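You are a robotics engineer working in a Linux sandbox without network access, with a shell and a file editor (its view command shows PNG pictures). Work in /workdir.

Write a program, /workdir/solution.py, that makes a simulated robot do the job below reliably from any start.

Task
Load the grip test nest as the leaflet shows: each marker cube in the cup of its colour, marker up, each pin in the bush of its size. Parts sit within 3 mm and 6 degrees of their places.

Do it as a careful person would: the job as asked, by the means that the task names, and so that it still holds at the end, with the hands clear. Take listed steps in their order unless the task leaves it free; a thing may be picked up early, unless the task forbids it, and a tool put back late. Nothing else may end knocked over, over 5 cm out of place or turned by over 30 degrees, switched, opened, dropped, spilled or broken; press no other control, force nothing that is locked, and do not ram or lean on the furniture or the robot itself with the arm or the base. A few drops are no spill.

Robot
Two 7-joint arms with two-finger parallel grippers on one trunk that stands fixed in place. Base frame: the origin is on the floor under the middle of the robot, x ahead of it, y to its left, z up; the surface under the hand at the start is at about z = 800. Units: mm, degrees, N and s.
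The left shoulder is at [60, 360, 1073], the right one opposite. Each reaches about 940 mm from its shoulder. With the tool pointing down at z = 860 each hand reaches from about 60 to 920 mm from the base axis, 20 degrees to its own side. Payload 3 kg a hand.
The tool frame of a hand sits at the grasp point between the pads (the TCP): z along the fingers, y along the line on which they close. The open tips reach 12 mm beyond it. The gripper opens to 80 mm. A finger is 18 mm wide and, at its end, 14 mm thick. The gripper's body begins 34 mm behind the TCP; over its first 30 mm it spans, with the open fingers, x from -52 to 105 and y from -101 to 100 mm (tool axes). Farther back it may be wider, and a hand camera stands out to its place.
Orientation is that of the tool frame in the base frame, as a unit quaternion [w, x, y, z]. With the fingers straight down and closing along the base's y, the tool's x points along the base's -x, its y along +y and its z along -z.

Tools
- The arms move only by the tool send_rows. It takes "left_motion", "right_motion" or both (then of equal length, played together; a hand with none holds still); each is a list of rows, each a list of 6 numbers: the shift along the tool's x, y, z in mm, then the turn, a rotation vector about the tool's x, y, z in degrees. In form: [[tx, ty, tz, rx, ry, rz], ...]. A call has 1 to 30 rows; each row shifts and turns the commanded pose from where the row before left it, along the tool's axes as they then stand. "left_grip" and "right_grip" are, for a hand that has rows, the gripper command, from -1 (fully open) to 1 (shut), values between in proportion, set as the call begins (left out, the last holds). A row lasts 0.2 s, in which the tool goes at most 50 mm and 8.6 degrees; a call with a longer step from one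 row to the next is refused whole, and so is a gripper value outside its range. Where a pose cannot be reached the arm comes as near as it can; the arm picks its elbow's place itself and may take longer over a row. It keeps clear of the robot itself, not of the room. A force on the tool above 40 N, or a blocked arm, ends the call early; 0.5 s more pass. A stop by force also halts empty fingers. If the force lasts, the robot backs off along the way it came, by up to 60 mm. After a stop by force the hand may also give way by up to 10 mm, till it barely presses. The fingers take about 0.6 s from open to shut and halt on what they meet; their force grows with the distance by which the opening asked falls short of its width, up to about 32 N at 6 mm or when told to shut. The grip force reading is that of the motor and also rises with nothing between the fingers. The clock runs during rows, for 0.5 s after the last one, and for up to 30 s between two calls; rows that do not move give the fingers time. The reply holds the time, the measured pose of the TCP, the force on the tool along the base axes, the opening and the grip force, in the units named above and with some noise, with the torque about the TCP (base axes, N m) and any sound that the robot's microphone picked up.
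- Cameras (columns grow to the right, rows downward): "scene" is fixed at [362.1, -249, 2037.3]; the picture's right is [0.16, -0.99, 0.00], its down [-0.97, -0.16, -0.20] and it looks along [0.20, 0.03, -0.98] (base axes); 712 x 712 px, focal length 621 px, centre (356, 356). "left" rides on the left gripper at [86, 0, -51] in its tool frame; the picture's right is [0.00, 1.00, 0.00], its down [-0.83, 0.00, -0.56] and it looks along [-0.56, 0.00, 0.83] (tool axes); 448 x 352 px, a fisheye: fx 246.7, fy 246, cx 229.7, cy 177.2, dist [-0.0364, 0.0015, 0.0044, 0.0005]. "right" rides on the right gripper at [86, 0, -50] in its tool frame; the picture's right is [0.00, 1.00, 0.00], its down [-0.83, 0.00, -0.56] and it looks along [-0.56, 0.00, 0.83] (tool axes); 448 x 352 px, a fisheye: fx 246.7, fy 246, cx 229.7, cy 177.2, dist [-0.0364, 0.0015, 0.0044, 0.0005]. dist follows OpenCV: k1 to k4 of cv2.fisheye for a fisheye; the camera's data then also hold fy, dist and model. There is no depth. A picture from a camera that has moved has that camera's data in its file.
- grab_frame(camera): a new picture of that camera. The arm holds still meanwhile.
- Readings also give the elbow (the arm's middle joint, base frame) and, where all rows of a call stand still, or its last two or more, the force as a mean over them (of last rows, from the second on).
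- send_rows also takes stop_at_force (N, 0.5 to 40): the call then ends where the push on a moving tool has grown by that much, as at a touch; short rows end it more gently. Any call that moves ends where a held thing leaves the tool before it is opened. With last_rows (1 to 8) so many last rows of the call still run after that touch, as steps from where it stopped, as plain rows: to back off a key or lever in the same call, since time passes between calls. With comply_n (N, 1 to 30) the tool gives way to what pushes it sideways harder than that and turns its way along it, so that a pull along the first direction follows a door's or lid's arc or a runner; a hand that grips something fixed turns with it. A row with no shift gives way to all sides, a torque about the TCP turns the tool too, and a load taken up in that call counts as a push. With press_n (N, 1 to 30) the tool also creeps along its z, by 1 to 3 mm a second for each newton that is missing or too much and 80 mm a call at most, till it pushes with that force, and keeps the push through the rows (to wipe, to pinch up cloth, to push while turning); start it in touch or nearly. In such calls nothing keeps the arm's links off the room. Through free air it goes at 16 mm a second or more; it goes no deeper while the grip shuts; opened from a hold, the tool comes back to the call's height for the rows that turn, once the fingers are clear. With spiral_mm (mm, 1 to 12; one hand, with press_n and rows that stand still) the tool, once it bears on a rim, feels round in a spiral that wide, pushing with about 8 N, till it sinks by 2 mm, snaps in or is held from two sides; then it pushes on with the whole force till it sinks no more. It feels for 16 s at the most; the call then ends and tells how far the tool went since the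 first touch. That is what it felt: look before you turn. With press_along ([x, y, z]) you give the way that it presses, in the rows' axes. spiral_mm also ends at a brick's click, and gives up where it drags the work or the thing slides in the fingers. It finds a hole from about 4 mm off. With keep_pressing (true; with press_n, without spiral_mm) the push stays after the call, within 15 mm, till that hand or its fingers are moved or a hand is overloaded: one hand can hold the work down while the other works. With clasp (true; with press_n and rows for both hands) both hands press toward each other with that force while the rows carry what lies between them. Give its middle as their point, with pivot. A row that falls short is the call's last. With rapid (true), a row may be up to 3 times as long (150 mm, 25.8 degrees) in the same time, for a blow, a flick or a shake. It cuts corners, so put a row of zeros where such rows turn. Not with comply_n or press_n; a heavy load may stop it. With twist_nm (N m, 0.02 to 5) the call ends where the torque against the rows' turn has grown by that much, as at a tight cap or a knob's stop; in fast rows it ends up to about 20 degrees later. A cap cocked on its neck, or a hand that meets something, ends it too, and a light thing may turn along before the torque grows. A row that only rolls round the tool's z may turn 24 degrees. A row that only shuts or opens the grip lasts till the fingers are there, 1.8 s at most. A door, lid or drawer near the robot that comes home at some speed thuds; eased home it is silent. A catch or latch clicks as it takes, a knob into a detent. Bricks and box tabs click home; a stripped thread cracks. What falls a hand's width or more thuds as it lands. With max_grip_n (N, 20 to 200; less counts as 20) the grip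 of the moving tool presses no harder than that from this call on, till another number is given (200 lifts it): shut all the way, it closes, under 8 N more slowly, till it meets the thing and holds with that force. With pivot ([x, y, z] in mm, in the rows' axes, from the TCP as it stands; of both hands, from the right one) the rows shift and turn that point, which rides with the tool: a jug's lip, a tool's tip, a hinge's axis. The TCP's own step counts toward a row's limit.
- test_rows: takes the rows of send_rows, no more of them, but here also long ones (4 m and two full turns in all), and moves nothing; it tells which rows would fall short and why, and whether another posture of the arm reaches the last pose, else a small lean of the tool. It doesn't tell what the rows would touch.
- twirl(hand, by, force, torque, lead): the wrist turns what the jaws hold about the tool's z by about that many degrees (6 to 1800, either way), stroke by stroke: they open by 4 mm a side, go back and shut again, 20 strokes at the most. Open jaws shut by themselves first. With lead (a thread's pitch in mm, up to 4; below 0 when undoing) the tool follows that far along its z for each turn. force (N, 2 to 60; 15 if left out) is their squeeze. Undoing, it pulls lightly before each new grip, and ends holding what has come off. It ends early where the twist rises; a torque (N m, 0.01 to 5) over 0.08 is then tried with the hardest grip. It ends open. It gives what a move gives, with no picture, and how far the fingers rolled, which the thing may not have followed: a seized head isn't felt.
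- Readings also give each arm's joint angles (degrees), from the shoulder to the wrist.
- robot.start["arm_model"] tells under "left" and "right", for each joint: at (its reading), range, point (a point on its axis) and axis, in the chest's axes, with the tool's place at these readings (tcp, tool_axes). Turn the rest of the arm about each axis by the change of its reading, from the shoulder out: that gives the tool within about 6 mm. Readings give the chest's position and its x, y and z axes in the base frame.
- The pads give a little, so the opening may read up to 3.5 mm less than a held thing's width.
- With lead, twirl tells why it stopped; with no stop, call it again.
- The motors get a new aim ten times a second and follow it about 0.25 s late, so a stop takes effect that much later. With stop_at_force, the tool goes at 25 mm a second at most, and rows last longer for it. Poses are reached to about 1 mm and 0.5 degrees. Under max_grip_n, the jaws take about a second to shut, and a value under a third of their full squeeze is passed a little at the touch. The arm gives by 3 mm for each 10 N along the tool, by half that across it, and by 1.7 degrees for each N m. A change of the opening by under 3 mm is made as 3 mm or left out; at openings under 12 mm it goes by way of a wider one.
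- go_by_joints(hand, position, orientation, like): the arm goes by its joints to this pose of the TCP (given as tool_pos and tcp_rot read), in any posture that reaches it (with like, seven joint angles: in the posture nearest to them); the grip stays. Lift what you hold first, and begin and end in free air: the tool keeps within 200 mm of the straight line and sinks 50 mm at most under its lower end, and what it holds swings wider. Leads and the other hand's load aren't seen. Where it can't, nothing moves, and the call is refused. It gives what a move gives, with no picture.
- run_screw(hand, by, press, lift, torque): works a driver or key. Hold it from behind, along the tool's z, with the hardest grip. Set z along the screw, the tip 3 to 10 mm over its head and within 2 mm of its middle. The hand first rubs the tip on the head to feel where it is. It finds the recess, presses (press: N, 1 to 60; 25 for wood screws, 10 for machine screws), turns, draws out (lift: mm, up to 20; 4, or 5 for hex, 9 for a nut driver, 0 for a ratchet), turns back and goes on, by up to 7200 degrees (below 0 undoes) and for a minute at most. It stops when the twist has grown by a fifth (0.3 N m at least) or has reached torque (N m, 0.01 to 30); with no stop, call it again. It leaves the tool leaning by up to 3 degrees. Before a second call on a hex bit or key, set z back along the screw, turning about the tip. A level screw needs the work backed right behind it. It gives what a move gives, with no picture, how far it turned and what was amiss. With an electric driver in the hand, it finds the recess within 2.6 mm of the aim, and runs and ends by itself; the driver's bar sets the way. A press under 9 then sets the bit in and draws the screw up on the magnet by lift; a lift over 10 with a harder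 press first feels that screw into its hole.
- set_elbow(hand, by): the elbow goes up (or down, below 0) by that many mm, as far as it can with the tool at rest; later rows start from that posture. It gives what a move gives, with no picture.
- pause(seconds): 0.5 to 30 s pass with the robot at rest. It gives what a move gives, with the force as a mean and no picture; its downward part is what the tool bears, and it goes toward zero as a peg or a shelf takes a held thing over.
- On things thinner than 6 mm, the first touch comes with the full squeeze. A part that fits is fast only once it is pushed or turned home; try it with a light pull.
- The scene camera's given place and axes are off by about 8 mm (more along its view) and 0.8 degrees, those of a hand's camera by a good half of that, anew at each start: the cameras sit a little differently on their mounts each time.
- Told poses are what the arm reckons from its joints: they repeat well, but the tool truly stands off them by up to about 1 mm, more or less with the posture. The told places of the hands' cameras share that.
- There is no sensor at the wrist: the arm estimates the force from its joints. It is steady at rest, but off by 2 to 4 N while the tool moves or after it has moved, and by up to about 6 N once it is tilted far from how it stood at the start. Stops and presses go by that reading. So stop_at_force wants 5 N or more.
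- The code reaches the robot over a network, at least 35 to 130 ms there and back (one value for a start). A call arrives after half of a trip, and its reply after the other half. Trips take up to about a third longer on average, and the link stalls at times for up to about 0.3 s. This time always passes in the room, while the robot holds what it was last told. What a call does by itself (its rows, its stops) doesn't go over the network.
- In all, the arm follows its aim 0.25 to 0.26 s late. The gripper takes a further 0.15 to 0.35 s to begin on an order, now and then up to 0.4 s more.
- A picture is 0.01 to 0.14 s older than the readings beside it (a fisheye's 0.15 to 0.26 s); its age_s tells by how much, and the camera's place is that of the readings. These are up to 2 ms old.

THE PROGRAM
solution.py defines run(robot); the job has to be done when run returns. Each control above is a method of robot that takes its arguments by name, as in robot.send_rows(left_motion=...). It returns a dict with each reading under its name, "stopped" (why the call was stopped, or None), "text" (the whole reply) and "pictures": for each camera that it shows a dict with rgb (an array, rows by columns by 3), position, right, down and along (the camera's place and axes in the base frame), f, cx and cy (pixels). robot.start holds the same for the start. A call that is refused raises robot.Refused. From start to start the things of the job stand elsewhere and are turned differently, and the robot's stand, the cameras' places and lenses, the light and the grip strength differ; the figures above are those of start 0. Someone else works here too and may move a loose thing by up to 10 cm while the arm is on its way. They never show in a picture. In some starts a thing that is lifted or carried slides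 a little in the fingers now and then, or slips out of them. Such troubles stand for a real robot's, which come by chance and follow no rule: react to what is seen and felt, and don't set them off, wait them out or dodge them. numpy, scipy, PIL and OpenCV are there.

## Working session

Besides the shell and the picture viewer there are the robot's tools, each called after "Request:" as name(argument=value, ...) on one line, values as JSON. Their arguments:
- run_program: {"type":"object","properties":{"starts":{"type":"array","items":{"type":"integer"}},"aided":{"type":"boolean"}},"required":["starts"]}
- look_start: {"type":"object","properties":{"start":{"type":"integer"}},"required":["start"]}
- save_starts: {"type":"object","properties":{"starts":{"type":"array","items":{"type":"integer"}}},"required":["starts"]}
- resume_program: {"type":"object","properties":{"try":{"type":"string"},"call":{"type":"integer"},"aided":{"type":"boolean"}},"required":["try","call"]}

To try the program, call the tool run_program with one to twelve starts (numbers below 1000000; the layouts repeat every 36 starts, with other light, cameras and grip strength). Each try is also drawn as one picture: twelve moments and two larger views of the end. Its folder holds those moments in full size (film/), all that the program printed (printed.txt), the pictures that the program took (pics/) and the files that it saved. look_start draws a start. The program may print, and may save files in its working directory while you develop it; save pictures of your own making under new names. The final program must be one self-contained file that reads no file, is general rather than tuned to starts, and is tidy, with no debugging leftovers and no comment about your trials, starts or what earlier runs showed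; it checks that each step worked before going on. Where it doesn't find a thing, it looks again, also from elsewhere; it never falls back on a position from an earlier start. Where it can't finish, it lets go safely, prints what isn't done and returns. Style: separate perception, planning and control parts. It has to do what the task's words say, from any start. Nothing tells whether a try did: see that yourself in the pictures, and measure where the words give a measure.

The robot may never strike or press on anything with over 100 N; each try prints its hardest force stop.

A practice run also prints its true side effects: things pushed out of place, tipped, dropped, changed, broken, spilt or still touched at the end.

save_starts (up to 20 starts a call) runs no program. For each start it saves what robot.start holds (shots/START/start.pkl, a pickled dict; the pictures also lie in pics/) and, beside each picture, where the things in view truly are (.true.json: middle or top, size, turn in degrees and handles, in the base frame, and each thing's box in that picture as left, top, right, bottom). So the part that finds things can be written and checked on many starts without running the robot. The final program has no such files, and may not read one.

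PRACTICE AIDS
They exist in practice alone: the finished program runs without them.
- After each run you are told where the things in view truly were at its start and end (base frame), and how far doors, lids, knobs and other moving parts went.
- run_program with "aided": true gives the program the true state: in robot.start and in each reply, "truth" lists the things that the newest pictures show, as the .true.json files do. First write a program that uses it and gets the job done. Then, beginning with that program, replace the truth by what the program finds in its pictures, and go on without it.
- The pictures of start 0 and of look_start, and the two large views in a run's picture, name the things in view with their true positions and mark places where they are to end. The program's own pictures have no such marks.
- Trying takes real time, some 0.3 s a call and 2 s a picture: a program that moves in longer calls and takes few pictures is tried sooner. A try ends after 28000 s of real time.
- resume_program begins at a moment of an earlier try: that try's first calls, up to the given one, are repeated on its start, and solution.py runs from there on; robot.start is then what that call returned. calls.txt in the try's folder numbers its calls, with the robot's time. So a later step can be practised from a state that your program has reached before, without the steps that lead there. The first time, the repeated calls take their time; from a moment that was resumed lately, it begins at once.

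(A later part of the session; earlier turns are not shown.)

```bash
cd /workdir && ls && wc -l src/*.py && cat build.sh && ls runs | tail -20
```

```text
build.sh
core.py
dev
pics
runs
shots
solution.py
src
src_v1
src_v2
src_v3
src_v4
src_v5
src_v6
start0
truth.py
v
   197 src/a_geometry.py
   390 src/b_shapes.py
   242 src/c_view.py
   244 src/d_detect.py
   412 src/e_world.py
   456 src/f_plan.py
   499 src/g_control.py
  2440 total
#!/bin/bash
cd /workdir; cat src/[a-z]_*.py > core.py
if [ "$1" = dev ]; then cat core.py dev/hooks.py $2 > solution.py; fi
if [ "$1" = final ]; then cp core.py solution.py; fi
020_start14
020_start22
020_start3
021_start17
021_start26
021_start4
022_start17
022_start4
022_start8
023_start1
023_start12
023_start25
024_start113
024_start114
025_start113
025_start24
025_start25
026_start18
026_start19
026_start3
```

```bash
cd /workdir && cat src/e_world.py
```

```text
# ---- What is known about the bench ----

SURE_FIT, CLEAR_FIT, GOOD_FIT, FAIR_FIT, FAINT_FIT = 0.8, 0.72, 0.6, 0.5, 0.38  # merits
TOLERANCE = (3.0, 6.0)  # mm and degrees, of a part in its seat
SINK = 6.0  # how far a fit may put a part into the bench
SEARCH_Z = TABLE_Z + 18.0  # about the middle of a part that lies loose


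def within(misfit, limits):
    return misfit[0] <= limits[0] and misfit[1] <= limits[1]


def convincing(result, thing, views):
    """Whether a fit can stand by itself; the plain shapes of pins and block also fit clutter."""
    bar = GOOD_FIT if isinstance(thing, (Pin, PinBlock)) else FAIR_FIT
    return merit(result) > FAIR_FIT and evidence(result, thing, views) > bar


def search_stances(part):
    """Rotations in which a loose part may have come to rest: the level ones, then leaning ones."""
    if isinstance(part, Cube):
        return [turn(Z, np.arange(0, 90, 15)),
                [turn(Z, way) @ turn(X, tilt) @ turn(Z, yaw)
                 for way in range(0, 360, 45) for tilt in (18, 36) for yaw in (0, 30, 60)]]
    return [[np.eye(3), *turn(Z, np.arange(0, 180, 15)) @ turn(X, 90)],
            [turn(Z, way) @ turn(X, tilt) for way in range(0, 360, 24) for tilt in (25, 50, 72)]]


def top_side(part, place):
    """The direction that would point straight up if the part at that pose lay level."""
    axes = rot(place).T
    if isinstance(part, Cube):
        axis = axes[np.abs(axes[:, 2]).argmax()]
    else:
        axis = axes[2] if abs(axes[2, 2]) > 0.7 else unit(Z - axes[2, 2] * axes[2])
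    return axis * np.sign(axis[2])


def on_table(place):
    return flat(*pos(place)[:2], TABLE_Z, yaw_of(place))


def over_table(part, place):
    """The height of the part's lowest point over the bench."""
    return pos(place)[2] - part.drop(place) - TABLE_Z


def levelled(part, place):
    """The pose, made exactly level if it nearly is."""
    axis = top_side(part, place)
    if angle_between(axis, Z) > 4.0:
        return place
    return pose(pos(place), turn_onto(axis, Z) @ rot(place))


class World:
    """The things on the bench, kept up to date from pictures."""

    def __init__(self):
        self.bench, self.nest, self.rack, self.block = Bench(), Nest(), Rack(), PinBlock()
        self.fixtures = [self.bench, self.nest, self.rack, self.block]
        self.parts = [Cube(name) if name in MARKERS else Pin(name) for name in ORDER]
        self.glanced = {}  # the fixtures' poses as the distant camera last had them
        for part in self.parts:
            if part.name in Rack.POCKETS:
                part.store = self.rack
            if part.name in PinBlock.HOLES:
                part.store = self.block
            self.set_holder(part, part.store)

    # Bookkeeping

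    def contents(self, holder):
        return [part for part in self.parts if part.holder is holder]

    def to_do(self):
        return [part for part in self.parts if part.holder is not self.nest]

    def solids(self, *without):
        return Boxes.join(thing.solid.placed(thing.pose) for thing in self.fixtures + self.parts
                          if thing.pose is not None and thing not in without)

    def obstacles(self, part=None):
        """All but the part; the furniture's outline draws back from where the part lies."""
        if part is None or part.pose is None:
            return TABLE + self.solids()
        furniture = self.bench.solid.placed(self.bench.pose)
        overlap = np.clip(-part.solid.gap(part.pose, furniture), 0.0, self.bench.MARGIN)
        return TABLE + self.solids(part, self.bench) + furniture.grown(-overlap * (X + Y))

    def inland(self, points):
        """How far the points lie within the edges of the bench."""
        top = self.bench.TOP.placed(self.bench.pose)
        return (top.halves[0] - np.abs(top.local(points)[0]))[:, :2].min(1)

    def stowed(self, holder):
        """The holder's contents, each with its pose in the holder's axes."""
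        return [(part, holder.slot(part) if part.pose is None or holder.pose is None
                 else inverse(holder.pose) @ part.pose) for part in self.contents(holder)]

    def put(self, thing, place):
        """Notes a thing's pose; what it holds goes with it."""
        for part, slot in self.stowed(thing):
            self.put(part, place @ slot)
        thing.pose, thing.whereabouts = place, pos(place)

    def set_holder(self, part, holder):
        part.holder = holder
        for fixture in self.fixtures:
            fixture.filled = {held.name for held in self.contents(fixture)}

    def forget(self, part):
        part.pose = None
        self.set_holder(part, None)

    def sits_in(self, part, holder, limits=TOLERANCE):
        return within(part.misfit(part.pose, holder.pose @ holder.slot(part)), limits)

    def at_rest(self, thing):
        """A thing's last pose, set level and to its proper height where that is known."""
        if thing in self.fixtures:
            return on_table(thing.pose)
        place = levelled(thing, thing.pose)
        height = pos(thing.holder.slot(thing))[2] if thing.holder else thing.drop(place)
        gap = TABLE_Z + height - pos(place)[2]
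        return shifted(place, gap * Z) if thing.holder or gap > -3.5 else place

    # Following things from picture to picture

    def guesses(self, thing, view):
        """Rough poses of a thing from one whole picture."""
        if isinstance(thing, Cube):
            centre = TABLE_Z + thing.HALF if thing.pose is None else pos(thing.pose)[2]
            return [shifted(marker, -thing.HALF * Z)
                    for marker in level_markers(view, thing.marker, centre + thing.HALF)]
        found = []
        if thing is self.bench:
            found = level_markers(view, thing.marker, TABLE_Z)
        if thing is self.nest:
            found = [nest_guess(view, thing)]
        if thing is self.block:
            found = block_guesses(view, thing)
        for part, slot in self.stowed(thing):
            if isinstance(part, Cube):
                top = slot @ pose(part.HALF * Z)
                markers = level_markers(view, part.marker, TABLE_Z + pos(top)[2])
                found += [marker @ inverse(top) for marker in markers]
        if thing in (self.rack, self.block) and not thing.filled:  # it may have been nudged
            found += [thing.pose @ flat(x, y, 0) for x in range(-36, 37, 12) for y in (-14, 0, 14)]
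        return [on_table(place) for place in found]

    def sighting(self, thing, views, play=TRACK):
        """The best fit of a thing, near its last pose or else anywhere; None if there is none."""
        contents = self.stowed(thing)
        model = Group(thing, contents, with_edges=thing is self.block) if contents else thing
        best = None
        if thing.pose is not None:
            others = self.solids(thing, *self.contents(thing))
            best = best_of([fit(model, self.at_rest(thing), views, others, play, windows)
                            for windows in (FINE, COARSE)], thing, views)
        if merit(best) < CLEAR_FIT or isinstance(thing, Cube):
            guesses = [guess for view in views for guess in self.guesses(thing, view)]
            edges_to_beat = best.count if merit(best) > FAIR_FIT else 0.0
            fresh = best_of([found for found in fits(model, guesses, views, Boxes(), play)
                             if found.count > edges_to_beat])
            if convincing(fresh, thing, views) and merit(fresh) > merit(best) + 0.05:
                best = fresh
        return best if merit(best) > FAINT_FIT else None

    def facing(self, thing, place, views):
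        """The pose, with a cube turned so that its marker is where the views have it."""
        if isinstance(thing, Cube):
            return with_marker(thing, place, views, self.solids(thing))
        return place

    def see(self, thing, views, play=TRACK, least=FAINT_FIT):
        """Brings a thing up to date, its holder first; False if the views don't show it."""
        if thing.holder:
            self.see(thing.holder, views, np.minimum(play, TRACK))
        found = self.sighting(thing, views, play)
        if merit(found) < least:
            return False
        self.put(thing, self.facing(thing, found.pose, views))
        if thing.holder and not self.sits_in(thing, thing.holder, (8.0, 20.0)):
            self.set_holder(thing, None)
        return True

    def glance(self, view):
        """From a distant view, notes the fixtures that are new or have clearly moved."""
        for thing in self.fixtures:
            found = self.sighting(thing, [view], ON_LEVEL)
            if convincing(found, thing, [view]):
                before = (thing.pose, self.glanced.get(thing))
                if not any(within(apart(found.pose, p), (6, 3)) for p in before if p is not None):
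                    self.put(thing, found.pose)
                self.glanced[thing] = found.pose

    def confirm(self, part, views):
        """Keeps the part for loaded only if the views show it in its seat."""
        play = freedom(lift=2.0, tilt=5.0) if isinstance(part, Cube) else ON_LEVEL
        if not (self.see(part, views, play) and self.sits_in(part, self.nest)):
            self.forget(part)

    # Finding a part that is lost

    def coloured_spots(self, part, view):
        if part.name not in HUES:
            return []
        patches = colour_patches(view, part.name, SEARCH_Z, self.solids(part).grown(4.0))
        return [patch.mean(0) for patch in patches]

    def usual_places(self, part):
        """Where a part was last, and where it belongs before and after the job."""
        holders = filter(None, (part.store, self.nest))
        slots = [pos(holder.pose @ holder.slot(part)) for holder in holders]
        return [slots[0] if part.whereabouts is None else part.whereabouts, *slots]

    def ranked(self, part, leads, searched):
        """The spots of leads, given with their strengths, on the bench and the likeliest first."""
        last = self.usual_places(part)[0]

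        def doubt(lead):
            spot, strength = lead
            repeats = sum(np.linalg.norm(spot - other) < 20.0 for other in searched)
            return np.linalg.norm(spot - last) / 150.0 - np.log2(strength) + 2.0 * repeats

        spots, tops = [], (self.bench.TOP + self.bench.SIDE_STAND).placed(self.bench.pose)
        for spot, _ in sorted(leads, key=doubt):
            fresh = all(np.linalg.norm(spot - other) > 15.0 for other in spots)
            if fresh and tops.distance(spot[None]) < 25.0:
                spots.append(spot)
        return spots

    def leads(self, part, overview, earlier_overviews, arms, searched):
        """Spots at which a lost part may be, from pictures of the whole bench."""
        leads = [(spot * (1, 1, 0) + SEARCH_Z * Z, 4.0) for spot in self.usual_places(part)]
        leads += [(spot, 6.0) for spot in self.coloured_spots(part, overview)]
        for age, earlier in enumerate(earlier_overviews):
            for spot, strength in changed_spots(overview, earlier, SEARCH_Z):
                if arms.hide(spot[None], overview.eye)[0]:  # they never park quite alike
                    strength /= 6.0
                leads.append((spot, min(strength, 16.0) / 6.0 ** age))
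        return self.ranked(part, leads, searched)

    def close_leads(self, part, view, searched):
        """Spots at which a lost part may be, from a hand's view."""
        coloured = part.name in HUES
        spots = self.coloured_spots(part, view) if coloured else streaky_spots(view, SEARCH_Z)
        return self.ranked(part, [(spot, 1 / rank) for rank, spot in enumerate(spots, 1)], searched)

    def dropped(self, part, spot, axes):
        """The part with these axes, let down at a spot till it touches."""
        heights = np.arange(TABLE_Z + 130.0, TABLE_Z, -2.0)
        places = pose(spot * (1, 1, 0) + heights[:, None] * Z, axes)
        touching = part.solid.clearance(places, self.obstacles(part), 5.0) < -1.5
        return places[max(touching.argmax() - 1, 0) if touching.any() else -1]

    def open_holes(self, part):
        """The part's pose in each vacant hole that is wide enough for it."""
        return [holder.pose @ holder.slot(pin) for holder in (self.block, self.nest)
                for pin in self.parts if isinstance(pin, Pin) and isinstance(part, Pin)
                and pin.radius >= part.radius and pin.holder is not holder]

    def could_rest(self, part, place):
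        """Whether the part at that pose is borne by something and sunk into nothing."""
        for hole in self.open_holes(part):
            offset = pos(place) - pos(hole)
            if np.hypot(*offset[:2]) < 14.0 and -4.0 < offset[2] < 26.0 and abs(place[2, 2]) > 0.85:
                return True
        height = over_table(part, place)
        if height < -SINK or part.solid.gap(place, self.solids(part, self.bench)) < -3.5:
            return False
        level = angle_between(top_side(part, place), Z) < 6.0
        return (level and height < 3.5) or part.solid.gap(place, self.solids(part)) < 4.0

    def candidates(self, part, views, spot):
        """Credible fits of a loose part near a spot; the long search only if none is clear."""
        others = self.solids(part)

        def credible(model, guesses, play=ANY_WAY, windows=COARSE):
            return [result for result in fits(model, guesses, views, others, play, 8, windows)
                    if (merit(result) > SURE_FIT and over_table(part, result.pose) > -SINK)
                    or (convincing(result, part, views) and self.could_rest(part, result.pose))]

        if isinstance(part, Cube):
            markers = [marker for view in views for marker in free_markers(view, part.marker)]
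            found = credible(part, [marker @ pose(-part.HALF * Z) for marker in markers])
        else:
            streak = streak_guess(part, spot, views)  # highlights lie above the axis
            lowered = [shifted(streak, -depth * Z) for depth in (0.0, 1.5, 3.0, 5.0)]
            holes = [shifted(hole, lift * Z) for hole in self.open_holes(part) for lift in (0, 15)
                     if np.linalg.norm(pos(hole) - spot) < 72.0]
            found = credible(part, [streak, *holes])
            found += credible(part, lowered, SHIFT_ONLY, COARSE[1:])
        body = Die(part.name) if isinstance(part, Cube) else part
        spots = [spot, *(spot + 12.0 * way for way in (X, Y, -X, -Y))]
        spots += self.coloured_spots(part, views[0])[:2]
        if isinstance(part, Cube):
            spots += colour_peaks(part.name, spot, views)
        for stances in search_stances(part):
            if not any(merit(result) > CLEAR_FIT for result in found):
                guesses = [self.dropped(part, point, axes) for axes in stances for point in spots]
                found += credible(body, guesses)
        return found

    def discover(self, part, views, spot):
        """Looks for a loose part near a spot, however it may stand, lie or lean."""
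        for holder in (self.nest, self.rack, self.block):
            if holder.solid.placed(holder.pose).distance(spot[None]) < 70.0:
                self.see(holder, views, ON_LEVEL)
        best = best_of(self.candidates(part, views, spot), part, views)
        if best is None:
            return False
        place = levelled(part, self.facing(part, best.pose, views))
        best = fit(part, place, views, self.solids(part), SHIFT_ONLY, FINE)
        if merit(best) < FAINT_FIT:
            return False
        self.put(part, best.pose)
        for holder in filter(None, (part.store, self.nest)):
            if self.sits_in(part, holder, TOLERANCE if holder is self.nest else (5.0, 6.0)):
                self.set_holder(part, holder)
        return True

    # How the cameras sit

    def calibrate_hand(self, things, views):
        """Finds how a hand's camera sits from several views of these things, which stand level."""
        mount, lead = views[0].mount, things[0]
        mount.offset = np.eye(4)
        sightings = [self.sighting(lead, [view], UPRIGHT) for view in views]
        if None in sightings:
            return False
        # Each view has the thing off its true place by the same shift in the camera's axes.
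        terms = np.concatenate([np.c_[X, Y, -rot(view.camera)] for view in views])
        height = pos(self.at_rest(lead))[2]
        seen = np.concatenate([pos(found.pose) - height * Z for found in sightings])
        solution = np.linalg.lstsq(terms, seen, rcond=None)[0]
        if np.abs(terms @ solution - seen).max() > 5.0:
            return False
        mount.offset = pose(solution[2:])
        whole = lead.holder or lead
        self.put(whole, shifted(whole.pose, np.r_[solution[:2] - pos(lead.pose)[:2], 0.0]))
        things = [thing for thing in things if self.see(thing, views, ON_LEVEL)]
        if not things:
            return False
        guesses = [(thing, thing.pose) for thing in things]
        results = fit_together(guesses, views, self.solids(*things),
                               freedom(lift=0.3, tilt=0.05), (3.0, *FINE), mount)
        for thing, result in zip(things, results):
            self.put(thing, result.pose)
        return merit(results[0]) > FAIR_FIT

    def calibrate_scene(self, view, known):
        """Finds how the fixed camera sits from things that the hands' cameras have measured."""
        found = self.sighting(known[0], [view], ON_LEVEL)
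        if found:
            error = pos(known[0].pose) - pos(found.pose)
            view.mount.offset = view.mount.offset @ pose(error @ rot(view.camera))
            fit_together([(thing, thing.pose) for thing in known], [view], Boxes(),
                         freedom(0.3, 0.3, 0.01, 0.05), COARSE, view.mount)
        for thing in self.fixtures:
            if thing not in known:
                self.see(thing, [view], ON_LEVEL, GOOD_FIT)
        self.glanced = {}
        self.glance(view)


# ---- A part in the fingers ----

# Its play along and about three axes: level between the pads, across them, and downward.
# A pin shows little of its distance, so the height at which it was gripped has to stand in.
STEADY = {Cube: np.array([2.0, 1.0, 2.0, 0.4, 1.5, 0.4]),
          Pin: np.array([2.0, 1.0, 0.05, 0.3, 0.03, 0.3])}
SLID = np.array([1.0, 1.0, 15.0, 0.3, 0.03, 0.3])
SWUNG = np.array([3.0, 1.0, 6.0, 0.3, 25.0, 0.3])


def clamped(part, grip):
    """A part's pose in the tool's axes once the pads have centred and squared it."""
    axes = rot(grip).T
    if isinstance(part, Cube) or part.by_its_ends(grip):
        normal = axes[np.abs(axes[:, 1]).argmax()]
        squaring = turn_onto(normal, np.sign(normal[1]) * Y)
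    else:
        squaring = turn_onto(axes[2], unit(axes[2] * (1, 0, 1)))
    return pose(pos(grip) * (1, 0, 1), squaring @ rot(grip))


def see_held(part, grip, view, others):
    """The part's pose in the tool's axes, also where it has slid or swung between the pads."""
    down = unit(-rot(view.tool)[2] * (1, 0, 1))
    axes = rot(view.tool) @ np.c_[np.cross(Y, down), Y, down]
    foot = transform(inverse(grip), pos(grip) + part.drop(view.tool @ grip) * down)
    if isinstance(part, Pin) and others.hide(transform(view.tool @ grip, [foot]), view.eye)[0]:
        return grip
    slides = [pose(a * down) for a in range(-12, 25, 4)]
    swings = [pose(a * down, turn(Y, b)) for a in (0, 6, 12) for b in range(-80, 81, 10)]
    best = fit(part, view.tool @ grip, [view], others, STEADY[type(part)], COARSE[1:], axes)
    for moves, play, lead in ((slides, SLID, 0.08), (swings, SWUNG, 0.15)):
        guesses = [view.tool @ move @ grip for move in moves]
        moved = best_of(fits(part, guesses, [view], others, play, axes=axes))
        feet = np.array([transform(at, foot) for at in (view.tool @ grip, moved.pose)])
        rows_apart = np.ptp(view.project(feet)[:, 1])  # the pads allow no move to the side
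        if (merit(moved) > max(merit(best) + lead, FAINT_FIT) and rows_apart > 3.5
                and not within(part.misfit(moved.pose, best.pose), (2.5, 5.0))):
            best = moved
    if merit(best) < FAINT_FIT:
        return grip
    if isinstance(part, Pin):  # its lower end is the one that counts
        hidden = others + BETWEEN_FINGERS.placed(view.tool)
        best = fit(part, best.pose, [view], hidden, STEADY[Pin], COARSE[1:], axes)
    return inverse(view.tool) @ best.pose
```

```bash
cd /workdir && cat src/d_detect.py
```

```text
# ---- First guesses from a whole picture ----

MARKER_CONTRAST = 0.2  # between the white and the black cells, at the least


def marker_corners(view, marker):
    """The corners, in pixels, of each place where the picture shows this marker."""
    zoom = 3 if view.fisheye is None else 2
    codes = cv2.aruco.Dictionary.getByteListFromBits(marker.bits)
    settings = cv2.aruco.DetectorParameters()
    settings.adaptiveThreshWinSizeMin, settings.adaptiveThreshWinSizeMax = 11, 51
    settings.adaptiveThreshWinSizeStep = 20
    settings.polygonalApproxAccuracyRate = 0.06
    settings.minMarkerDistanceRate = 0.02
    settings.errorCorrectionRate = 1.0
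    settings.perspectiveRemoveIgnoredMarginPerCell = 0.25
    settings.perspectiveRemovePixelPerCell = 8
    detector = cv2.aruco.ArucoDetector(cv2.aruco.Dictionary(codes, len(marker.bits), 2), settings)
    grey = cv2.resize(view.rgb.min(2), None, fx=zoom, fy=zoom, interpolation=cv2.INTER_CUBIC)
    return [(corners[0] + 0.5) / zoom - 0.5 for corners in detector.detectMarkers(grey)[0]]


def rigid_match(local, seen):
    """The level pose that lays the local points on the seen ones."""
    a, b = local - local.mean(0), seen - seen.mean(0)
    yaw = np.degrees(np.arctan2(np.sum(np.cross(a, b)[:, 2]), np.sum(a[:, :2] * b[:, :2])))
    return pose(seen.mean(0) - turn(Z, yaw) @ local.mean(0), turn(Z, yaw))


def level_markers(view, marker, z):
    """Poses of the marker, taken to lie level at height z."""
    spots = [view.on_level(corners, z) for corners in marker_corners(view, marker)]
    sides = [np.linalg.norm(spot - np.roll(spot, 1, axis=0), axis=1) for spot in spots]
    return [rigid_match(marker.corners, spot) for spot, side in zip(spots, sides)
            if np.abs(side / marker.side - 1).max() < 0.3]


def free_markers(view, marker):
    """Poses of the marker, however it lies; each sighting allows two."""
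    places = []
    for corners in marker_corners(view, marker):
        rays = view.rays(corners)
        facing = pose(view.eye, turn_onto(Z, unit(rays.mean(0))))
        local = rays @ rot(facing)
        _, turns, shifts, _ = cv2.solvePnPGeneric(
            marker.corners.astype(float), np.ascontiguousarray(local[:, :2] / local[:, 2:]),
            np.eye(3), None, flags=cv2.SOLVEPNP_IPPE_SQUARE)
        places += [facing @ pose(t.ravel(), cv2.Rodrigues(r)[0]) for r, t in zip(turns, shifts)]
    return places


def level_grid(centre, reach, step, z):
    """A square of points at height z; rows run along y and columns along x."""
    steps = np.arange(-reach, reach + step / 2, step)
    return np.stack(np.broadcast_arrays(centre[0] + steps, centre[1] + steps[:, None], z), axis=-1)


def nest_guess(view, nest):
    """The pose that puts a ring of each cup's colour where that cup belongs."""
    step, centre = 4.0, view.on_level(view.centre, TABLE_Z)
    reach = 700.0 if view.fisheye is None else 360.0
    radius = np.linalg.norm(level_grid((0, 0), 40, step, 0), axis=2)
    ring, off = (radius > 19) & (radius < 32), (radius < 12) | (radius > 36)
    kernel = (ring / ring.sum() - 0.6 * off / off.sum()).astype(np.float32)
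    rings = {}
    for name, (_, _, floor, _) in nest.CUPS.items():
        grid = level_grid(centre, reach, step, floor + nest.CUP_DEPTH)
        from_above = view.sample(view.project(grid), view.likeness(name))
        rings[name] = np.clip(cv2.filter2D(from_above, -1, kernel), 0, 0.45)
    best = (-1.0, None)
    for yaw in np.arange(0.0, 360.0, 3.0):
        total = 0.0
        for name, plane in rings.items():
            dx, dy, _ = turn(Z, yaw) @ pos(nest.cup(name)) / step
            total += cv2.warpAffine(plane, np.float32([[1, 0, -dx], [0, 1, -dy]]), plane.shape)
        x, y, _ = grid[np.unravel_index(total.argmax(), total.shape)]
        best = max(best, (total.max(), flat(x, y, TABLE_Z, yaw)), key=lambda entry: entry[0])
    return best[1]


def colour_patches(view, name, z, known=Boxes()):
    """Patches of a part's colour and size, as points at height z, but not on the known solids."""
    mask = view.likeness(name) > 0.5
    if len(known.halves) and len(rows):
        mask[rows, columns] = ~known.hide(view.on_level(np.c_[columns, rows], TABLE_Z), view.eye)
    mask = cv2.morphologyEx(mask.astype(np.uint8), cv2.MORPH_OPEN, np.ones((2, 2), np.uint8))
    count, labels = cv2.connectedComponents(mask)
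    patches = []
    for label in range(1, count):
        points = view.on_level(np.argwhere(labels == label)[:, ::-1], z)
        distance = np.linalg.norm(points.mean(0) - view.eye)
        area = len(points) * (distance / view.focal[0]) ** 2
        if 120 < area < 4500 and len(points) >= 25 and (view.fisheye is None or distance < 650):
            patches.append(points)
    return sorted(patches, key=len, reverse=True)[:8]


def colour_peaks(name, spot, views):
    """The two points round and above a spot at which the views agree best on that colour."""
    points = spot + np.mgrid[-72:73:6, -72:73:6, 0:61:6].reshape(3, -1).T
    score = np.zeros(len(points), np.float32)
    for view in views:
        share = cv2.GaussianBlur(view.likeness(name), (0, 0), 9.0)
        score += np.sqrt(view.sample(view.project(points)[None], share)[0])
    first = points[score.argmax()]
    elsewhere = np.linalg.norm((points - first)[:, :2], axis=1) > 30.0
    return [first, points[(score * elsewhere).argmax()]]


def changed_spots(view, earlier, z):
    """Where something of a part's size has come or gone between two pictures.

    Returns points at height z, each with its strength as a multiple of the pictures' grain.
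    """
    change = view.image - earlier.image
    detail = cv2.GaussianBlur(change, (0, 0), 1.0) - cv2.GaussianBlur(change, (0, 0), 8.0)
    detail = np.abs(detail).max(2)
    strength = cv2.GaussianBlur(np.minimum(detail, 0.15), (0, 0), 5.0)
    grain = np.median(strength) + 1e-4
    peaks = (strength == cv2.dilate(strength, np.ones((25, 25)))) & (strength > 1.8 * grain)
    spots = []
    for row, column in np.argwhere(peaks):
        weights = np.zeros_like(detail)
        near = np.s_[max(row - 20, 0):row + 21, max(column - 20, 0):column + 21]
        weights[near] = np.clip(detail[near] - 0.3 * strength[row, column] - grain, 1e-6, 0.1)
        moments = cv2.moments(weights)
        middle = np.array([moments["m10"], moments["m01"]]) / moments["m00"]
        spots.append((view.on_level(middle, z), strength[row, column] / grain))
    return spots


def streaky_spots(view, z):
    """Points at height z where a view shows parallel lines as long as a pin, the clearest first."""
    step = 1.5
    grid = level_grid(view.on_level(view.centre, z), 300.0, step, z)
    pixels, offsets = view.project(grid), level_grid((0, 0), Pin.HALF, step, 0.0)
    slopes = np.gradient(view.sample(pixels).mean(2), axis=(1, 0)) * view.within(pixels, 6)
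    score = 0.0
    for axes in turn(Z, np.arange(0, 180, 9)):
        along, across = np.abs(np.tensordot(axes.T[:2, :2], slopes, 1))
        outline = (np.abs(offsets @ axes) < (28.0, 8.0, 1.0)).all(2)
        streaks = cv2.filter2D(np.clip(across - along, -0.06, 0.06), -1, outline / outline.sum())
        shift = np.round(54.0 * axes[1::-1, 0] / step).astype(int)
        beyond = np.maximum(np.roll(streaks, shift, (0, 1)), np.roll(streaks, -shift, (0, 1)))
        score = np.maximum(score, streaks - np.maximum(beyond, 0.0))
    peaks = (score == cv2.dilate(score, np.ones((31, 31)))) & (score > 0.02)
    return grid[peaks][np.argsort(-score[peaks])]


def marker_contrast(cube, place, views, others):
    """How much brighter the marker's white cells are than its black ones; None if out of sight."""
    points = transform(place, cube.marker.centres + cube.HALF * Z)
    contrasts = []
    for view in views:
        facing = unit(view.eye - points.mean(0)) @ rot(place)[:, 2]
        if facing > 0.28 and view.shows(points, others).mean() > 0.6:
            values = view.sample(view.project(points)[None])[0].min(1)
            contrasts.append(values[cube.marker.white].mean() - values[~cube.marker.white].mean())
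    return max(contrasts, default=None)


def with_marker(cube, place, views, others):
    """Of the 24 poses that fill the same room, the one that has the marker where it is.

    A marker that shows nowhere stays on its face if that is hidden, or else is taken to be below.
    """
    def evidence(candidate):
        contrast = marker_contrast(cube, candidate, views, others)
        if contrast is None:
            contrast = MARKER_CONTRAST - 0.02 * rot(candidate)[2, 2]
        return contrast + 0.05 * np.allclose(candidate, place)
    return max(place @ pose(rotation=Rotation.create_group("O").as_matrix()), key=evidence)


def streakiness(pin, places, views):
    """For a pin at each pose, how much more the views vary across it than along it."""
    along, across = np.meshgrid(np.linspace(-28, 28, 15), np.linspace(-0.85, 0.85, 9) * pin.radius)
    centres, axes, scores = pos(places)[:, None], rot(places)[:, None, :, 2], []
    for view in views:
        sides = unit(np.cross(axes, view.eye - centres))
        points = centres + along.reshape(-1, 1) * axes + across.reshape(-1, 1) * sides
        values = view.sample(view.project(points)).mean(2).reshape(-1, *along.shape)
        steps_across, steps_along = (np.abs(np.diff(values, axis=k)).mean((1, 2)) for k in (1, 2))
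        scores.append(steps_across - steps_along)
    return np.mean(scores, axis=0)


def streak_guess(pin, spot, views):
    """The pose near a spot that lays a fallen pin along the clearest highlights."""
    rng, count = np.random.default_rng(0), 6000
    headings, slopes = rng.uniform(0, 360, count), 60 * rng.random(count) ** 3
    places = pose(spot + rng.uniform((-30, -30, -12), (30, 30, 35), (count, 3)),
                  turn(Z, headings) @ turn(X, 90 - slopes))
    for scale in (4.0, 2.8, 2.0, 1.2, 0.8):
        leaders = places[np.argsort(-streakiness(pin, places, views))[:30]]
        parents, moves = np.repeat(leaders, 20, axis=0), rng.normal(0, scale, (2, 600, 3))
        children = pose(pos(parents) + moves[0], from_rotvec(2 * moves[1]) @ rot(parents))
        places = np.r_[leaders, children]
    return places[streakiness(pin, places, views).argmax()]


def block_guesses(view, block):
    """Poses of the pin block that put its coloured pins on patches of their colours.

    A single pin will only do in a hand's view, and near where the block has stood.
    """
    names, z = ("copper", "brass"), TABLE_Z + block.FLOOR + 44.0
    holes = np.array([(block.HOLES[name], 0.0, z - TABLE_Z) for name in names])
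    spots = [[patch.mean(0) for patch in colour_patches(view, name, z)] for name in names]
    if block.filled.issuperset(names):
        return [rigid_match(holes, np.array([a, b])) for a, b in itertools.product(*spots)
                if abs(np.linalg.norm(a - b) - np.ptp(holes[:, 0])) < 14]
    if view.tool is None:
        return []
    return [pose(spot, turn(Z, yaw)) @ pose(-hole) for hole, patches in zip(holes, spots)
            for spot in patches if np.linalg.norm(spot - pos(block.pose)) < 170.0
            for yaw in range(0, 360, 12)]


def fits(thing, guesses, views, others, play, keep=3, windows=COARSE, axes=np.eye(3)):
    """Tries each guess briefly and fits the likeliest in full."""
    if len(guesses) > keep:
        brief = (windows[0], 3.0)
        trials = [fit(thing, guess, views, others, play, brief, axes) for guess in guesses]
        guesses = [trial.pose for trial in sorted(trials, key=merit, reverse=True)[:keep]]
    return [fit(thing, guess, views, others, play, windows, axes) for guess in guesses]


def merit(result):
    """A fit's share of confirmed edges, lessened where few of them were in sight."""
    return 0.0 if result is None else result.share * result.count / (result.count + 6.0)


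def evidence(result, thing, views):
    """A fit's merit; for a pin it also counts whether highlights run along it in some view."""
    if result is None or not isinstance(thing, Pin):
        return merit(result)
    return merit(result) + 2.0 * max(streakiness(thing, result.pose[None], [v])[0] for v in views)


def best_of(results, thing=None, views=()):
    """The best of the fits, or None."""
    return max(results, key=lambda result: evidence(result, thing, views), default=None)
```

```bash
cd /workdir && cat src/g_control.py
```

```text
# ======================================================================================
# Control
# ======================================================================================

STILL = [[0.0] * 6]
ROWS_PER_CALL = 30
TOUCH_FORCE, PUSH_FORCE = 7.0, 10.0
ATTEMPTS = 24  # picks, carries and setbacks in one round
ROUNDS = 6  # for each part; one that comes to a dead end counts double
NEAR_NEST = 260.0  # from its middle, of a fall that may upset what is loaded
SWEEP = [(x, y, SEARCH_Z) for y in (-800.0, -500.0, -200.0, 100.0, 400.0) for x in (450.0, 780.0)]


class Setback(Exception):
    """A step did not work, but the job can go on from a fresh look."""

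    blame = 7.0  # the cost, in planning, of trying the same pose again


class Slip(Setback):
    """The part has left the fingers, which says little against the way it was held."""

    blame = 2.0


class Blocked(Setback):
    """The hand has met something where the way should have been free."""


class DeadEnd(Exception):
    """More tries of the same kind would not help with a part."""


class Stuck(DeadEnd):
    """No hand can take the part where it lies."""


class Arm:
    """One arm with its gripper and camera, and the part that it holds."""

    def __init__(self, robot, hand):
        self.robot, self.hand, self.mount = robot, hand, Mount()
        self.part = self.grip = None
        self.caution = 0.0  # added to the room that its paths leave
        self.misses = 0  # how often the part has failed to go down in its present grip
        self.note(robot.start)
        camera = View(robot.start["pictures"][hand], self.mount).told
        self.tool_from_camera = inverse(camera) @ self.tool

    def note(self, reply):
        w, x, y, z = reply[f"{self.hand}_tcp_rot"]
        axes = Rotation.from_quat((x, y, z, w)).as_matrix()
        self.tool = pose(reply[f"{self.hand}_tool_pos"], axes)
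        self.opening = reply[f"{self.hand}_width"]
        self.joints = np.array(reply[f"{self.hand}_joint angles"])

    def call(self, control, **arguments):
        try:
            return getattr(self.robot, control)(**arguments)
        except self.robot.Refused as refusal:
            raise Setback(f"the robot refused {control}: {refusal}") from refusal

    def look(self):
        picture = self.call("grab_frame", camera=self.hand)["pictures"][self.hand]
        return View(picture, self.mount, self.tool_from_camera, self.opening)

    # Moving

    def send(self, rows, opening=None, **options):
        """Plays the rows and returns why they were stopped, if they were."""
        if opening is not None:
            options[f"{self.hand}_grip"] = 1.0 - opening / 40.0
        for first in range(0, len(rows), ROWS_PER_CALL):
            options[f"{self.hand}_motion"] = rows[first:first + ROWS_PER_CALL]
            reply = self.call("send_rows", **options)
            self.note(reply)
            if self.part and self.opening < self.part.width(self.grip) - 4.5:
                self.part.whereabouts = pos(self.tool)
                self.part = self.grip = None
                raise Slip("it slipped out of the fingers")
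            if reply["stopped"]:
                return reply["stopped"]
        return None

    def follow(self, poses, step=20.0, opening=None, **options):
        """Goes through the poses in free air."""
        rows = rows_along(np.array([self.tool, *poses]), step) + STILL
        allowed = 8.0 + apart(self.tool, poses[-1])[0] / 80  # rows go by the tool's own axes
        stopped = self.send(rows, opening, **options)
        if stopped or not within(apart(self.tool, poses[-1]), (allowed, 4.0)):
            self.send(STILL * 3)
            self.caution += 25.0
            raise Blocked(stopped or f"the {self.hand} arm fell short of its aim")

    def sink_to(self, goal):
        """Goes slowly down to the goal, ready to stop at a touch."""
        self.follow([goal], 5.0, stop_at_force=TOUCH_FORCE)

    def reaches(self, path):
        rows = rows_along(np.array([self.tool, *path]), 120.0, 25.0)[:ROWS_PER_CALL]
        return "fall short" not in self.call("test_rows", **{f"{self.hand}_motion": rows})["text"]

    def travel(self, goal, world, opening=None, onward=()):
        """Goes over everything on the bench to the goal, or to as low above it as is safe.

        It takes a way from whose end the arm can go on to the onward poses.
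        """
        body = gripper(max(self.opening, opening or 0.0)) + WRIST_SWEEP
        obstacles = world.obstacles()
        if self.part:
            body += self.part.solid.placed(self.grip)
            obstacles += obstacles.placed(pose(SLIDE * Z))
        obstacles += keep_out(world, self.part)
        margin = min(self.caution, 100.0) + (16.0 if self.part else 24.0)
        for other_way, bend in itertools.product((False, True), (0.0, 0.5, 1.0)):
            path = plan_path(self.hand, self.tool, self.joints[-1], goal, body, obstacles, margin,
                             bend, other_way)
            if self.reaches([*path, *onward]):
                return self.follow(path, 30.0 if self.part else 45.0, opening)
        raise Setback(f"the way is out of the {self.hand} arm's reach")

    def go_over(self, goal, above, world, opening=None):
        """Travels to a pose above the goal, in a posture that lets the arm go down to it."""
        self.travel(above, world, opening, [goal])
        if forearm_gap(self.hand, goal[None], *self.joints[5:, None], world.obstacles()) < 5.0:
            raise Setback(f"the {self.hand} forearm would come down on something")

    def park(self, world, swing=0.0):
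        """Goes out of the way, and brings back an elbow that has wandered."""
        home, joints = parking(self.hand, swing)
        if apart(self.tool, home)[0] > 20.0:
            self.travel(home, world)
        if np.abs(self.joints - joints).max() > 6.0:
            x, y, z, w = Rotation.from_matrix(rot(home)).as_quat().tolist()
            self.note(self.call("go_by_joints", hand=self.hand, position=pos(home).tolist(),
                                orientation=[w, x, y, z], like=joints.tolist()))

    def rise(self, height):
        self.follow([drawn_back(self.tool, height)], 18.0)

    def feel_along(self, shift, step):
        """Goes slowly by the shift, or till it touches something."""
        poses = np.array([self.tool, shifted(self.tool, shift)])
        self.send(rows_along(poses, step), stop_at_force=TOUCH_FORCE)

    def press_down(self):
        self.send(STILL * 15, press_n=PUSH_FORCE, press_along=(-rot(self.tool)[2]).tolist())

    def height_over(self, goal):
        return pos(self.tool)[2] - pos(goal)[2]

    # Handling a part

    def take(self, part, place, grasp):
        """Lowers the open fingers round the part at that place, grips it and lifts it."""
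        self.follow([drawn_back(grasp, 55.0)])
        self.feel_along(pos(grasp) - pos(self.tool), 3.5)
        if self.height_over(grasp) > 3.0:
            self.rise(65.0 - self.height_over(grasp))
            raise Setback("the fingers met something on the way down")
        grip = clamped(part, inverse(self.tool) @ place)
        opened = self.opening
        self.send(STILL * 6, opening=0.0)
        if not -4.0 < self.opening - part.width(grip) < 2.0:
            self.send(STILL * 4, opening=opened)
            self.rise(65.0)
            raise Setback("the fingers did not close on it squarely")
        self.part, self.grip, self.misses = part, grip, 0
        self.rise(36.0)

    def line_up(self, goal):
        """Sinks in short steps till the foot of the held part is right over its place."""
        foot = pos(self.grip) - self.part.drop(goal @ self.grip) * rot(goal)[2]
        for _ in range(3):
            error = (transform(goal, foot) - transform(self.tool, foot)) * (1, 1, 0)
            if np.linalg.norm(error) > 0.4:
                self.follow([shifted(self.tool, 0.6 * error - 1.7 * Z)])

    def set_down(self, goal, depth):
        """Lowers the held part by feel; depth is that of its seat, or 0 on the bench."""
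        lowest, highest = (-6.5, depth / 2) if depth else (-SLIDE, 14.0 + 3.0 * self.misses)
        self.feel_along((lowest - 2.5 - self.height_over(goal)) * Z, 2.2)
        if depth and self.height_over(goal) > highest:  # it may be on the chamfer
            self.press_down()
        if not lowest < self.height_over(goal) < highest:
            self.misses += 1
            self.rise(depth + 25.0 - self.height_over(goal))
            raise Setback("it did not come to rest at the height of its place")

    def let_go(self):
        opening = open_for(self.part, self.grip)
        self.part = self.grip = None
        self.send(STILL * 4, opening=opening)
        self.rise(65.0)


class Job:
    """Surveys the bench, loads the parts one by one and checks the result."""

    def __init__(self, robot):
        self.world, self.scene_mount = World(), Mount()
        self.arms = {hand: Arm(robot, hand) for hand in HANDS}
        self.swing = swing_out_of_sight(np.array(robot.start["pictures"]["scene"]["position"]))
        self.first_overview = self.overview_before_part = None
        self.trials, self.searched = [], defaultdict(list)

    def holding_arm(self):
        return next((arm for arm in self.arms.values() if arm.part), None)

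    def make_way_for(self, hand):
        """Parks the arms that hold nothing, all but the one named."""
        for arm in self.arms.values():
            if arm.hand != hand and not arm.part:
                arm.park(self.world)

    @contextlib.contextmanager
    def trying(self, arm, tool):
        """Holds a setback against the tool pose at which it came about."""
        try:
            yield
        except Setback as setback:
            self.trials.append(Trial(arm.hand, tool, setback.blame))
            raise

    @staticmethod
    def persist(step, tries=4):
        """Repeats a step that meets with a setback."""
        for _ in range(tries - 1):
            try:
                return step()
            except Setback as setback:
                print(f"Trying again: {setback}")
        return step()

    # Looking

    def scene_view(self):
        """A picture of the whole bench with the arms out of the way."""
        right = self.arms["right"]
        self.make_way_for("right")
        if not self.holding_arm():
            right.park(self.world, self.swing)
        return View(right.call("grab_frame", camera="scene")["pictures"]["scene"], self.scene_mount)

    def overview(self):
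        view = self.scene_view()
        self.world.glance(view)
        return view

    def look_round(self, target, headings=(-60, 0, 60), distance=230.0, hand=None):
        """Views of a point from several sides, by the given hand or else the nearer one."""
        hand = hand or min(HANDS, key=lambda side: np.linalg.norm(target - SHOULDERS[side]))
        self.make_way_for(hand)
        views = []
        for heading in headings:
            vantage = plan_view(self.world, hand, target, heading, distance)
            if vantage is not None:
                with contextlib.suppress(Setback):
                    self.arms[hand].travel(vantage, self.world, opening=80.0)
                    views.append(self.arms[hand].look())
        return views

    def sweep(self, first=SWEEP[0]):
        """Views of the whole bench from the hands, outward from a first point."""
        for point in sorted(np.array(SWEEP), key=lambda point: np.linalg.norm(point - first)):
            yield from self.look_round(point, (0,), 330.0)

    def survey(self):
        """Finds the fixtures, and how the three cameras sit."""
        world = self.world
        self.overview()
        for thing in world.fixtures:
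            if thing.pose is None and not any(world.see(thing, [v], UPRIGHT) for v in self.sweep()):
                raise Setback(f"the {thing.name} was not found")
        racked, measured = world.contents(world.rack), []
        for hand, things, beside in (("right", [world.nest], world.bench),
                                     ("left", racked or [world.rack], world.block)):
            middle = np.mean([pos(thing.pose) for thing in things], axis=0)
            views = self.look_round(middle, (-50, 0, 50), 260.0, hand)
            if len(views) < 2 or not world.calibrate_hand(things, views):
                raise Setback(f"the {hand} camera's views do not agree")
            measured += things
            if world.see(beside, views, ON_LEVEL, CLEAR_FIT):
                measured.append(beside)
        self.first_overview = self.overview_before_part = self.scene_view()
        world.calibrate_scene(self.first_overview, measured)
        for part in world.contents(None):
            world.see(part, [self.first_overview], ON_LEVEL)

    def search_at(self, part, spot):
        self.searched[part].append(spot)
        views = self.look_round(spot)
        return bool(views) and self.world.discover(part, views, spot)

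    def find(self, part):
        """Follows up what the overview suggests, then goes over the whole bench."""
        earlier, arms = [self.overview_before_part, self.first_overview], parked_arms(self.swing)
        leads = self.world.leads(part, self.overview(), earlier, arms, self.searched[part])
        if any(self.search_at(part, spot) for spot in leads[:8]):
            return
        for view in self.sweep(leads[0]):
            leads = self.world.close_leads(part, view, self.searched[part])
            if any(self.search_at(part, spot) for spot in leads[:3]):
                return
        raise DeadEnd("it was not found")

    def inspect(self):
        world = self.world
        self.overview()
        views = self.look_round(pos(world.nest.pose) + 40.0 * Z, (-40, 40), hand="right")
        if not views:
            raise Setback("the nest could not be looked at")
        for part in world.contents(world.nest):
            world.confirm(part, views)

    def nest_upset_by(self, part):
        """Whether the part has knocked others out of their seats in its fall."""
        nest = self.world.nest
        loaded = self.world.contents(nest)
        if loaded and np.hypot(*(part.whereabouts - pos(nest.pose))[:2]) < NEAR_NEST:
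            self.persist(self.inspect)
        return any(other.holder is not nest for other in loaded)

    # Loading

    def choose_transfer(self, part, to_seat):
        """The next carry; the part is searched for where it is lost or seems out of reach."""
        for _ in range(2):
            if part.pose is not None:
                plan = plan_transfer(self.world, part, self.trials, to_seat)
                if plan:
                    return plan
                self.world.forget(part)
            self.find(part)
        plan = plan_transfer(self.world, part, self.trials, to_seat)
        if plan is None:
            raise Stuck("no hand can take it where it lies")
        return plan

    def fetch(self, part, to_seat):
        """Picks the part up, after a look from just above it."""
        world = self.world
        for _ in range(4):
            plan = self.choose_transfer(part, to_seat)
            if to_seat and part.holder is world.nest:
                return
            self.make_way_for(plan.hand)
            arm, expected = self.arms[plan.hand], part.pose
            grasp = expected @ inverse(plan.grip)
            with self.trying(arm, grasp):
                arm.go_over(grasp, drawn_back(grasp, 70.0), world, plan.opening)
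                if not world.see(part, [arm.look()]):
                    self.overview()
                    if within(part.misfit(part.pose, expected), (6.0, 6.0)):
                        world.forget(part)
                    continue
                place = world.at_rest(part)
                grasp = place @ inverse(plan.grip)
                clear = gripper(plan.opening).gap(grasp, world.obstacles(part)) > 0
                if clear and within(apart(place, expected), (6.0, 6.0)):
                    world.forget(part)
                    return arm.take(part, place, grasp)
        raise Setback("it does not stay in one place")

    def aim(self, arm, plan, nest_at_planning):
        """Looks at the held part and the nest; returns the tool pose that puts it in place."""
        view, nest = arm.look(), self.world.nest
        arm.grip = see_held(arm.part, arm.grip, view, self.world.solids().grown(2.0))
        target = plan.target
        if plan.seated:
            view.hand += arm.part.solid.grown(1.0).placed(view.tool @ arm.grip)
            if not self.world.see(nest, [view], ON_LEVEL if arm.part.round else TRACK):
                arm.caution += 50.0
                raise Setback("the nest is not in sight")
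            target = nest.pose @ inverse(nest_at_planning) @ target
        return target @ inverse(arm.grip)

    def approach(self, arm, plan, depth):
        """Brings the part close over its place; returns the goal, or None if that has changed."""
        nest, planned = self.world.nest.pose, plan.target @ inverse(arm.grip)
        arm.go_over(planned, shifted(planned, (depth + 20.0) * Z), self.world)
        rough = self.aim(arm, plan, nest)
        if not within(apart(rough, planned), (10.0, 6.0)):
            return None
        arm.sink_to(shifted(rough, (depth + HOVER) * Z))
        if not plan.seated:
            return rough
        goal = self.aim(arm, plan, nest)
        if not within(apart(goal, rough), (4.0, 2.0)):
            return None
        arm.line_up(goal)
        return goal

    def deliver(self, arm, to_seat):
        """Puts the held part into its seat or on the bench; False if that needs a new plan."""
        world, part = self.world, arm.part
        plan = plan_place(world, part, arm.hand, arm.grip[None], np.zeros(1), pos(arm.tool),
                          self.trials, to_seat and arm.misses < 2)
        if plan is None:
            raise Setback("there is no place for it")
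        depth = world.nest.depth(part) if plan.seated else 0.0
        with self.trying(arm, plan.target @ inverse(arm.grip)):
            goal = self.approach(arm, plan, depth)
            if goal is None:
                return False
            arm.set_down(goal, depth)
        world.put(part, goal @ arm.grip)
        world.set_holder(part, world.nest if plan.seated else None)
        arm.let_go()
        if plan.seated:
            world.confirm(part, [arm.look()])
        else:
            self.trials.append(Trial(None, part.pose, REGRASP_COST))
        return True

    def move(self, part, to_seat=True):
        """Brings the part into its seat or else onto a bare spot, going on after setbacks."""
        self.trials = []
        for arm in self.arms.values():
            arm.caution = 0.0
        self.overview_before_part = self.persist(self.overview)
        for _ in range(ATTEMPTS):
            try:
                if self.holding_arm():
                    self.searched[part].clear()
                    if self.deliver(self.holding_arm(), to_seat) and not to_seat:
                        return
                elif to_seat and part.holder is self.world.nest:
                    return
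                else:
                    self.fetch(part, to_seat)
            except Setback as setback:
                print(f"{part.name}: {setback}")
                if isinstance(setback, Blocked):
                    with contextlib.suppress(Setback):
                        self.overview()
                if isinstance(setback, Slip) and self.nest_upset_by(part):
                    return
        self.empty_hands()
        raise DeadEnd("there were too many setbacks")

    def load(self, part):
        """Seats the part; one that lies between loaded parts is first dug out from among them."""
        try:
            self.move(part)
        except Stuck:
            blockers = in_the_way(self.world, part)
            if not blockers:
                raise
            print(f"{part.name}: making room by taking out", ", ".join(b.name for b in blockers))
            for other in [*blockers, part]:
                self.move(other, to_seat=False)

    def load_all(self):
        """Keeps loading the first part in the leaflet's order that is not in the nest.

        Parts that have gone astray are all found first, so that no hand runs into them.
        """
        rounds = Counter()
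        while pending := [part for part in self.world.to_do() if rounds[part] < ROUNDS]:
            lost = [part for part in pending if part.pose is None]
            part, step = (lost[0], self.find) if lost else (pending[0], self.load)
            rounds[part] += 1
            try:
                step(part)
            except (DeadEnd, Setback) as trouble:
                rounds[part] += 1
                print(f"{part.name}: {trouble}")
            if not self.world.to_do():
                self.persist(self.inspect)

    def empty_hands(self):
        """Sets down a part that is still held: on a bare spot, or else straight below."""
        for _ in range(4):
            if self.holding_arm():
                with contextlib.suppress(Setback):
                    self.deliver(self.holding_arm(), to_seat=False)
        arm = self.holding_arm()
        if arm:
            with contextlib.suppress(Setback):
                arm.feel_along((TABLE_Z - pos(arm.tool)[2]) * Z, 3.5)
                arm.let_go()

    def run(self):
        try:
            self.persist(self.survey)
            self.load_all()
        except Setback as setback:
            print(f"Stopping: {setback}")
        self.empty_hands()
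        for arm in self.arms.values():
            with contextlib.suppress(Setback):
                arm.park(self.world)
        names = ", ".join(part.name for part in self.world.to_do())
        print(f"Not done. Not in the nest: {names}." if names else "All parts are in the nest.")


def run(robot):
    Job(robot).run()
```

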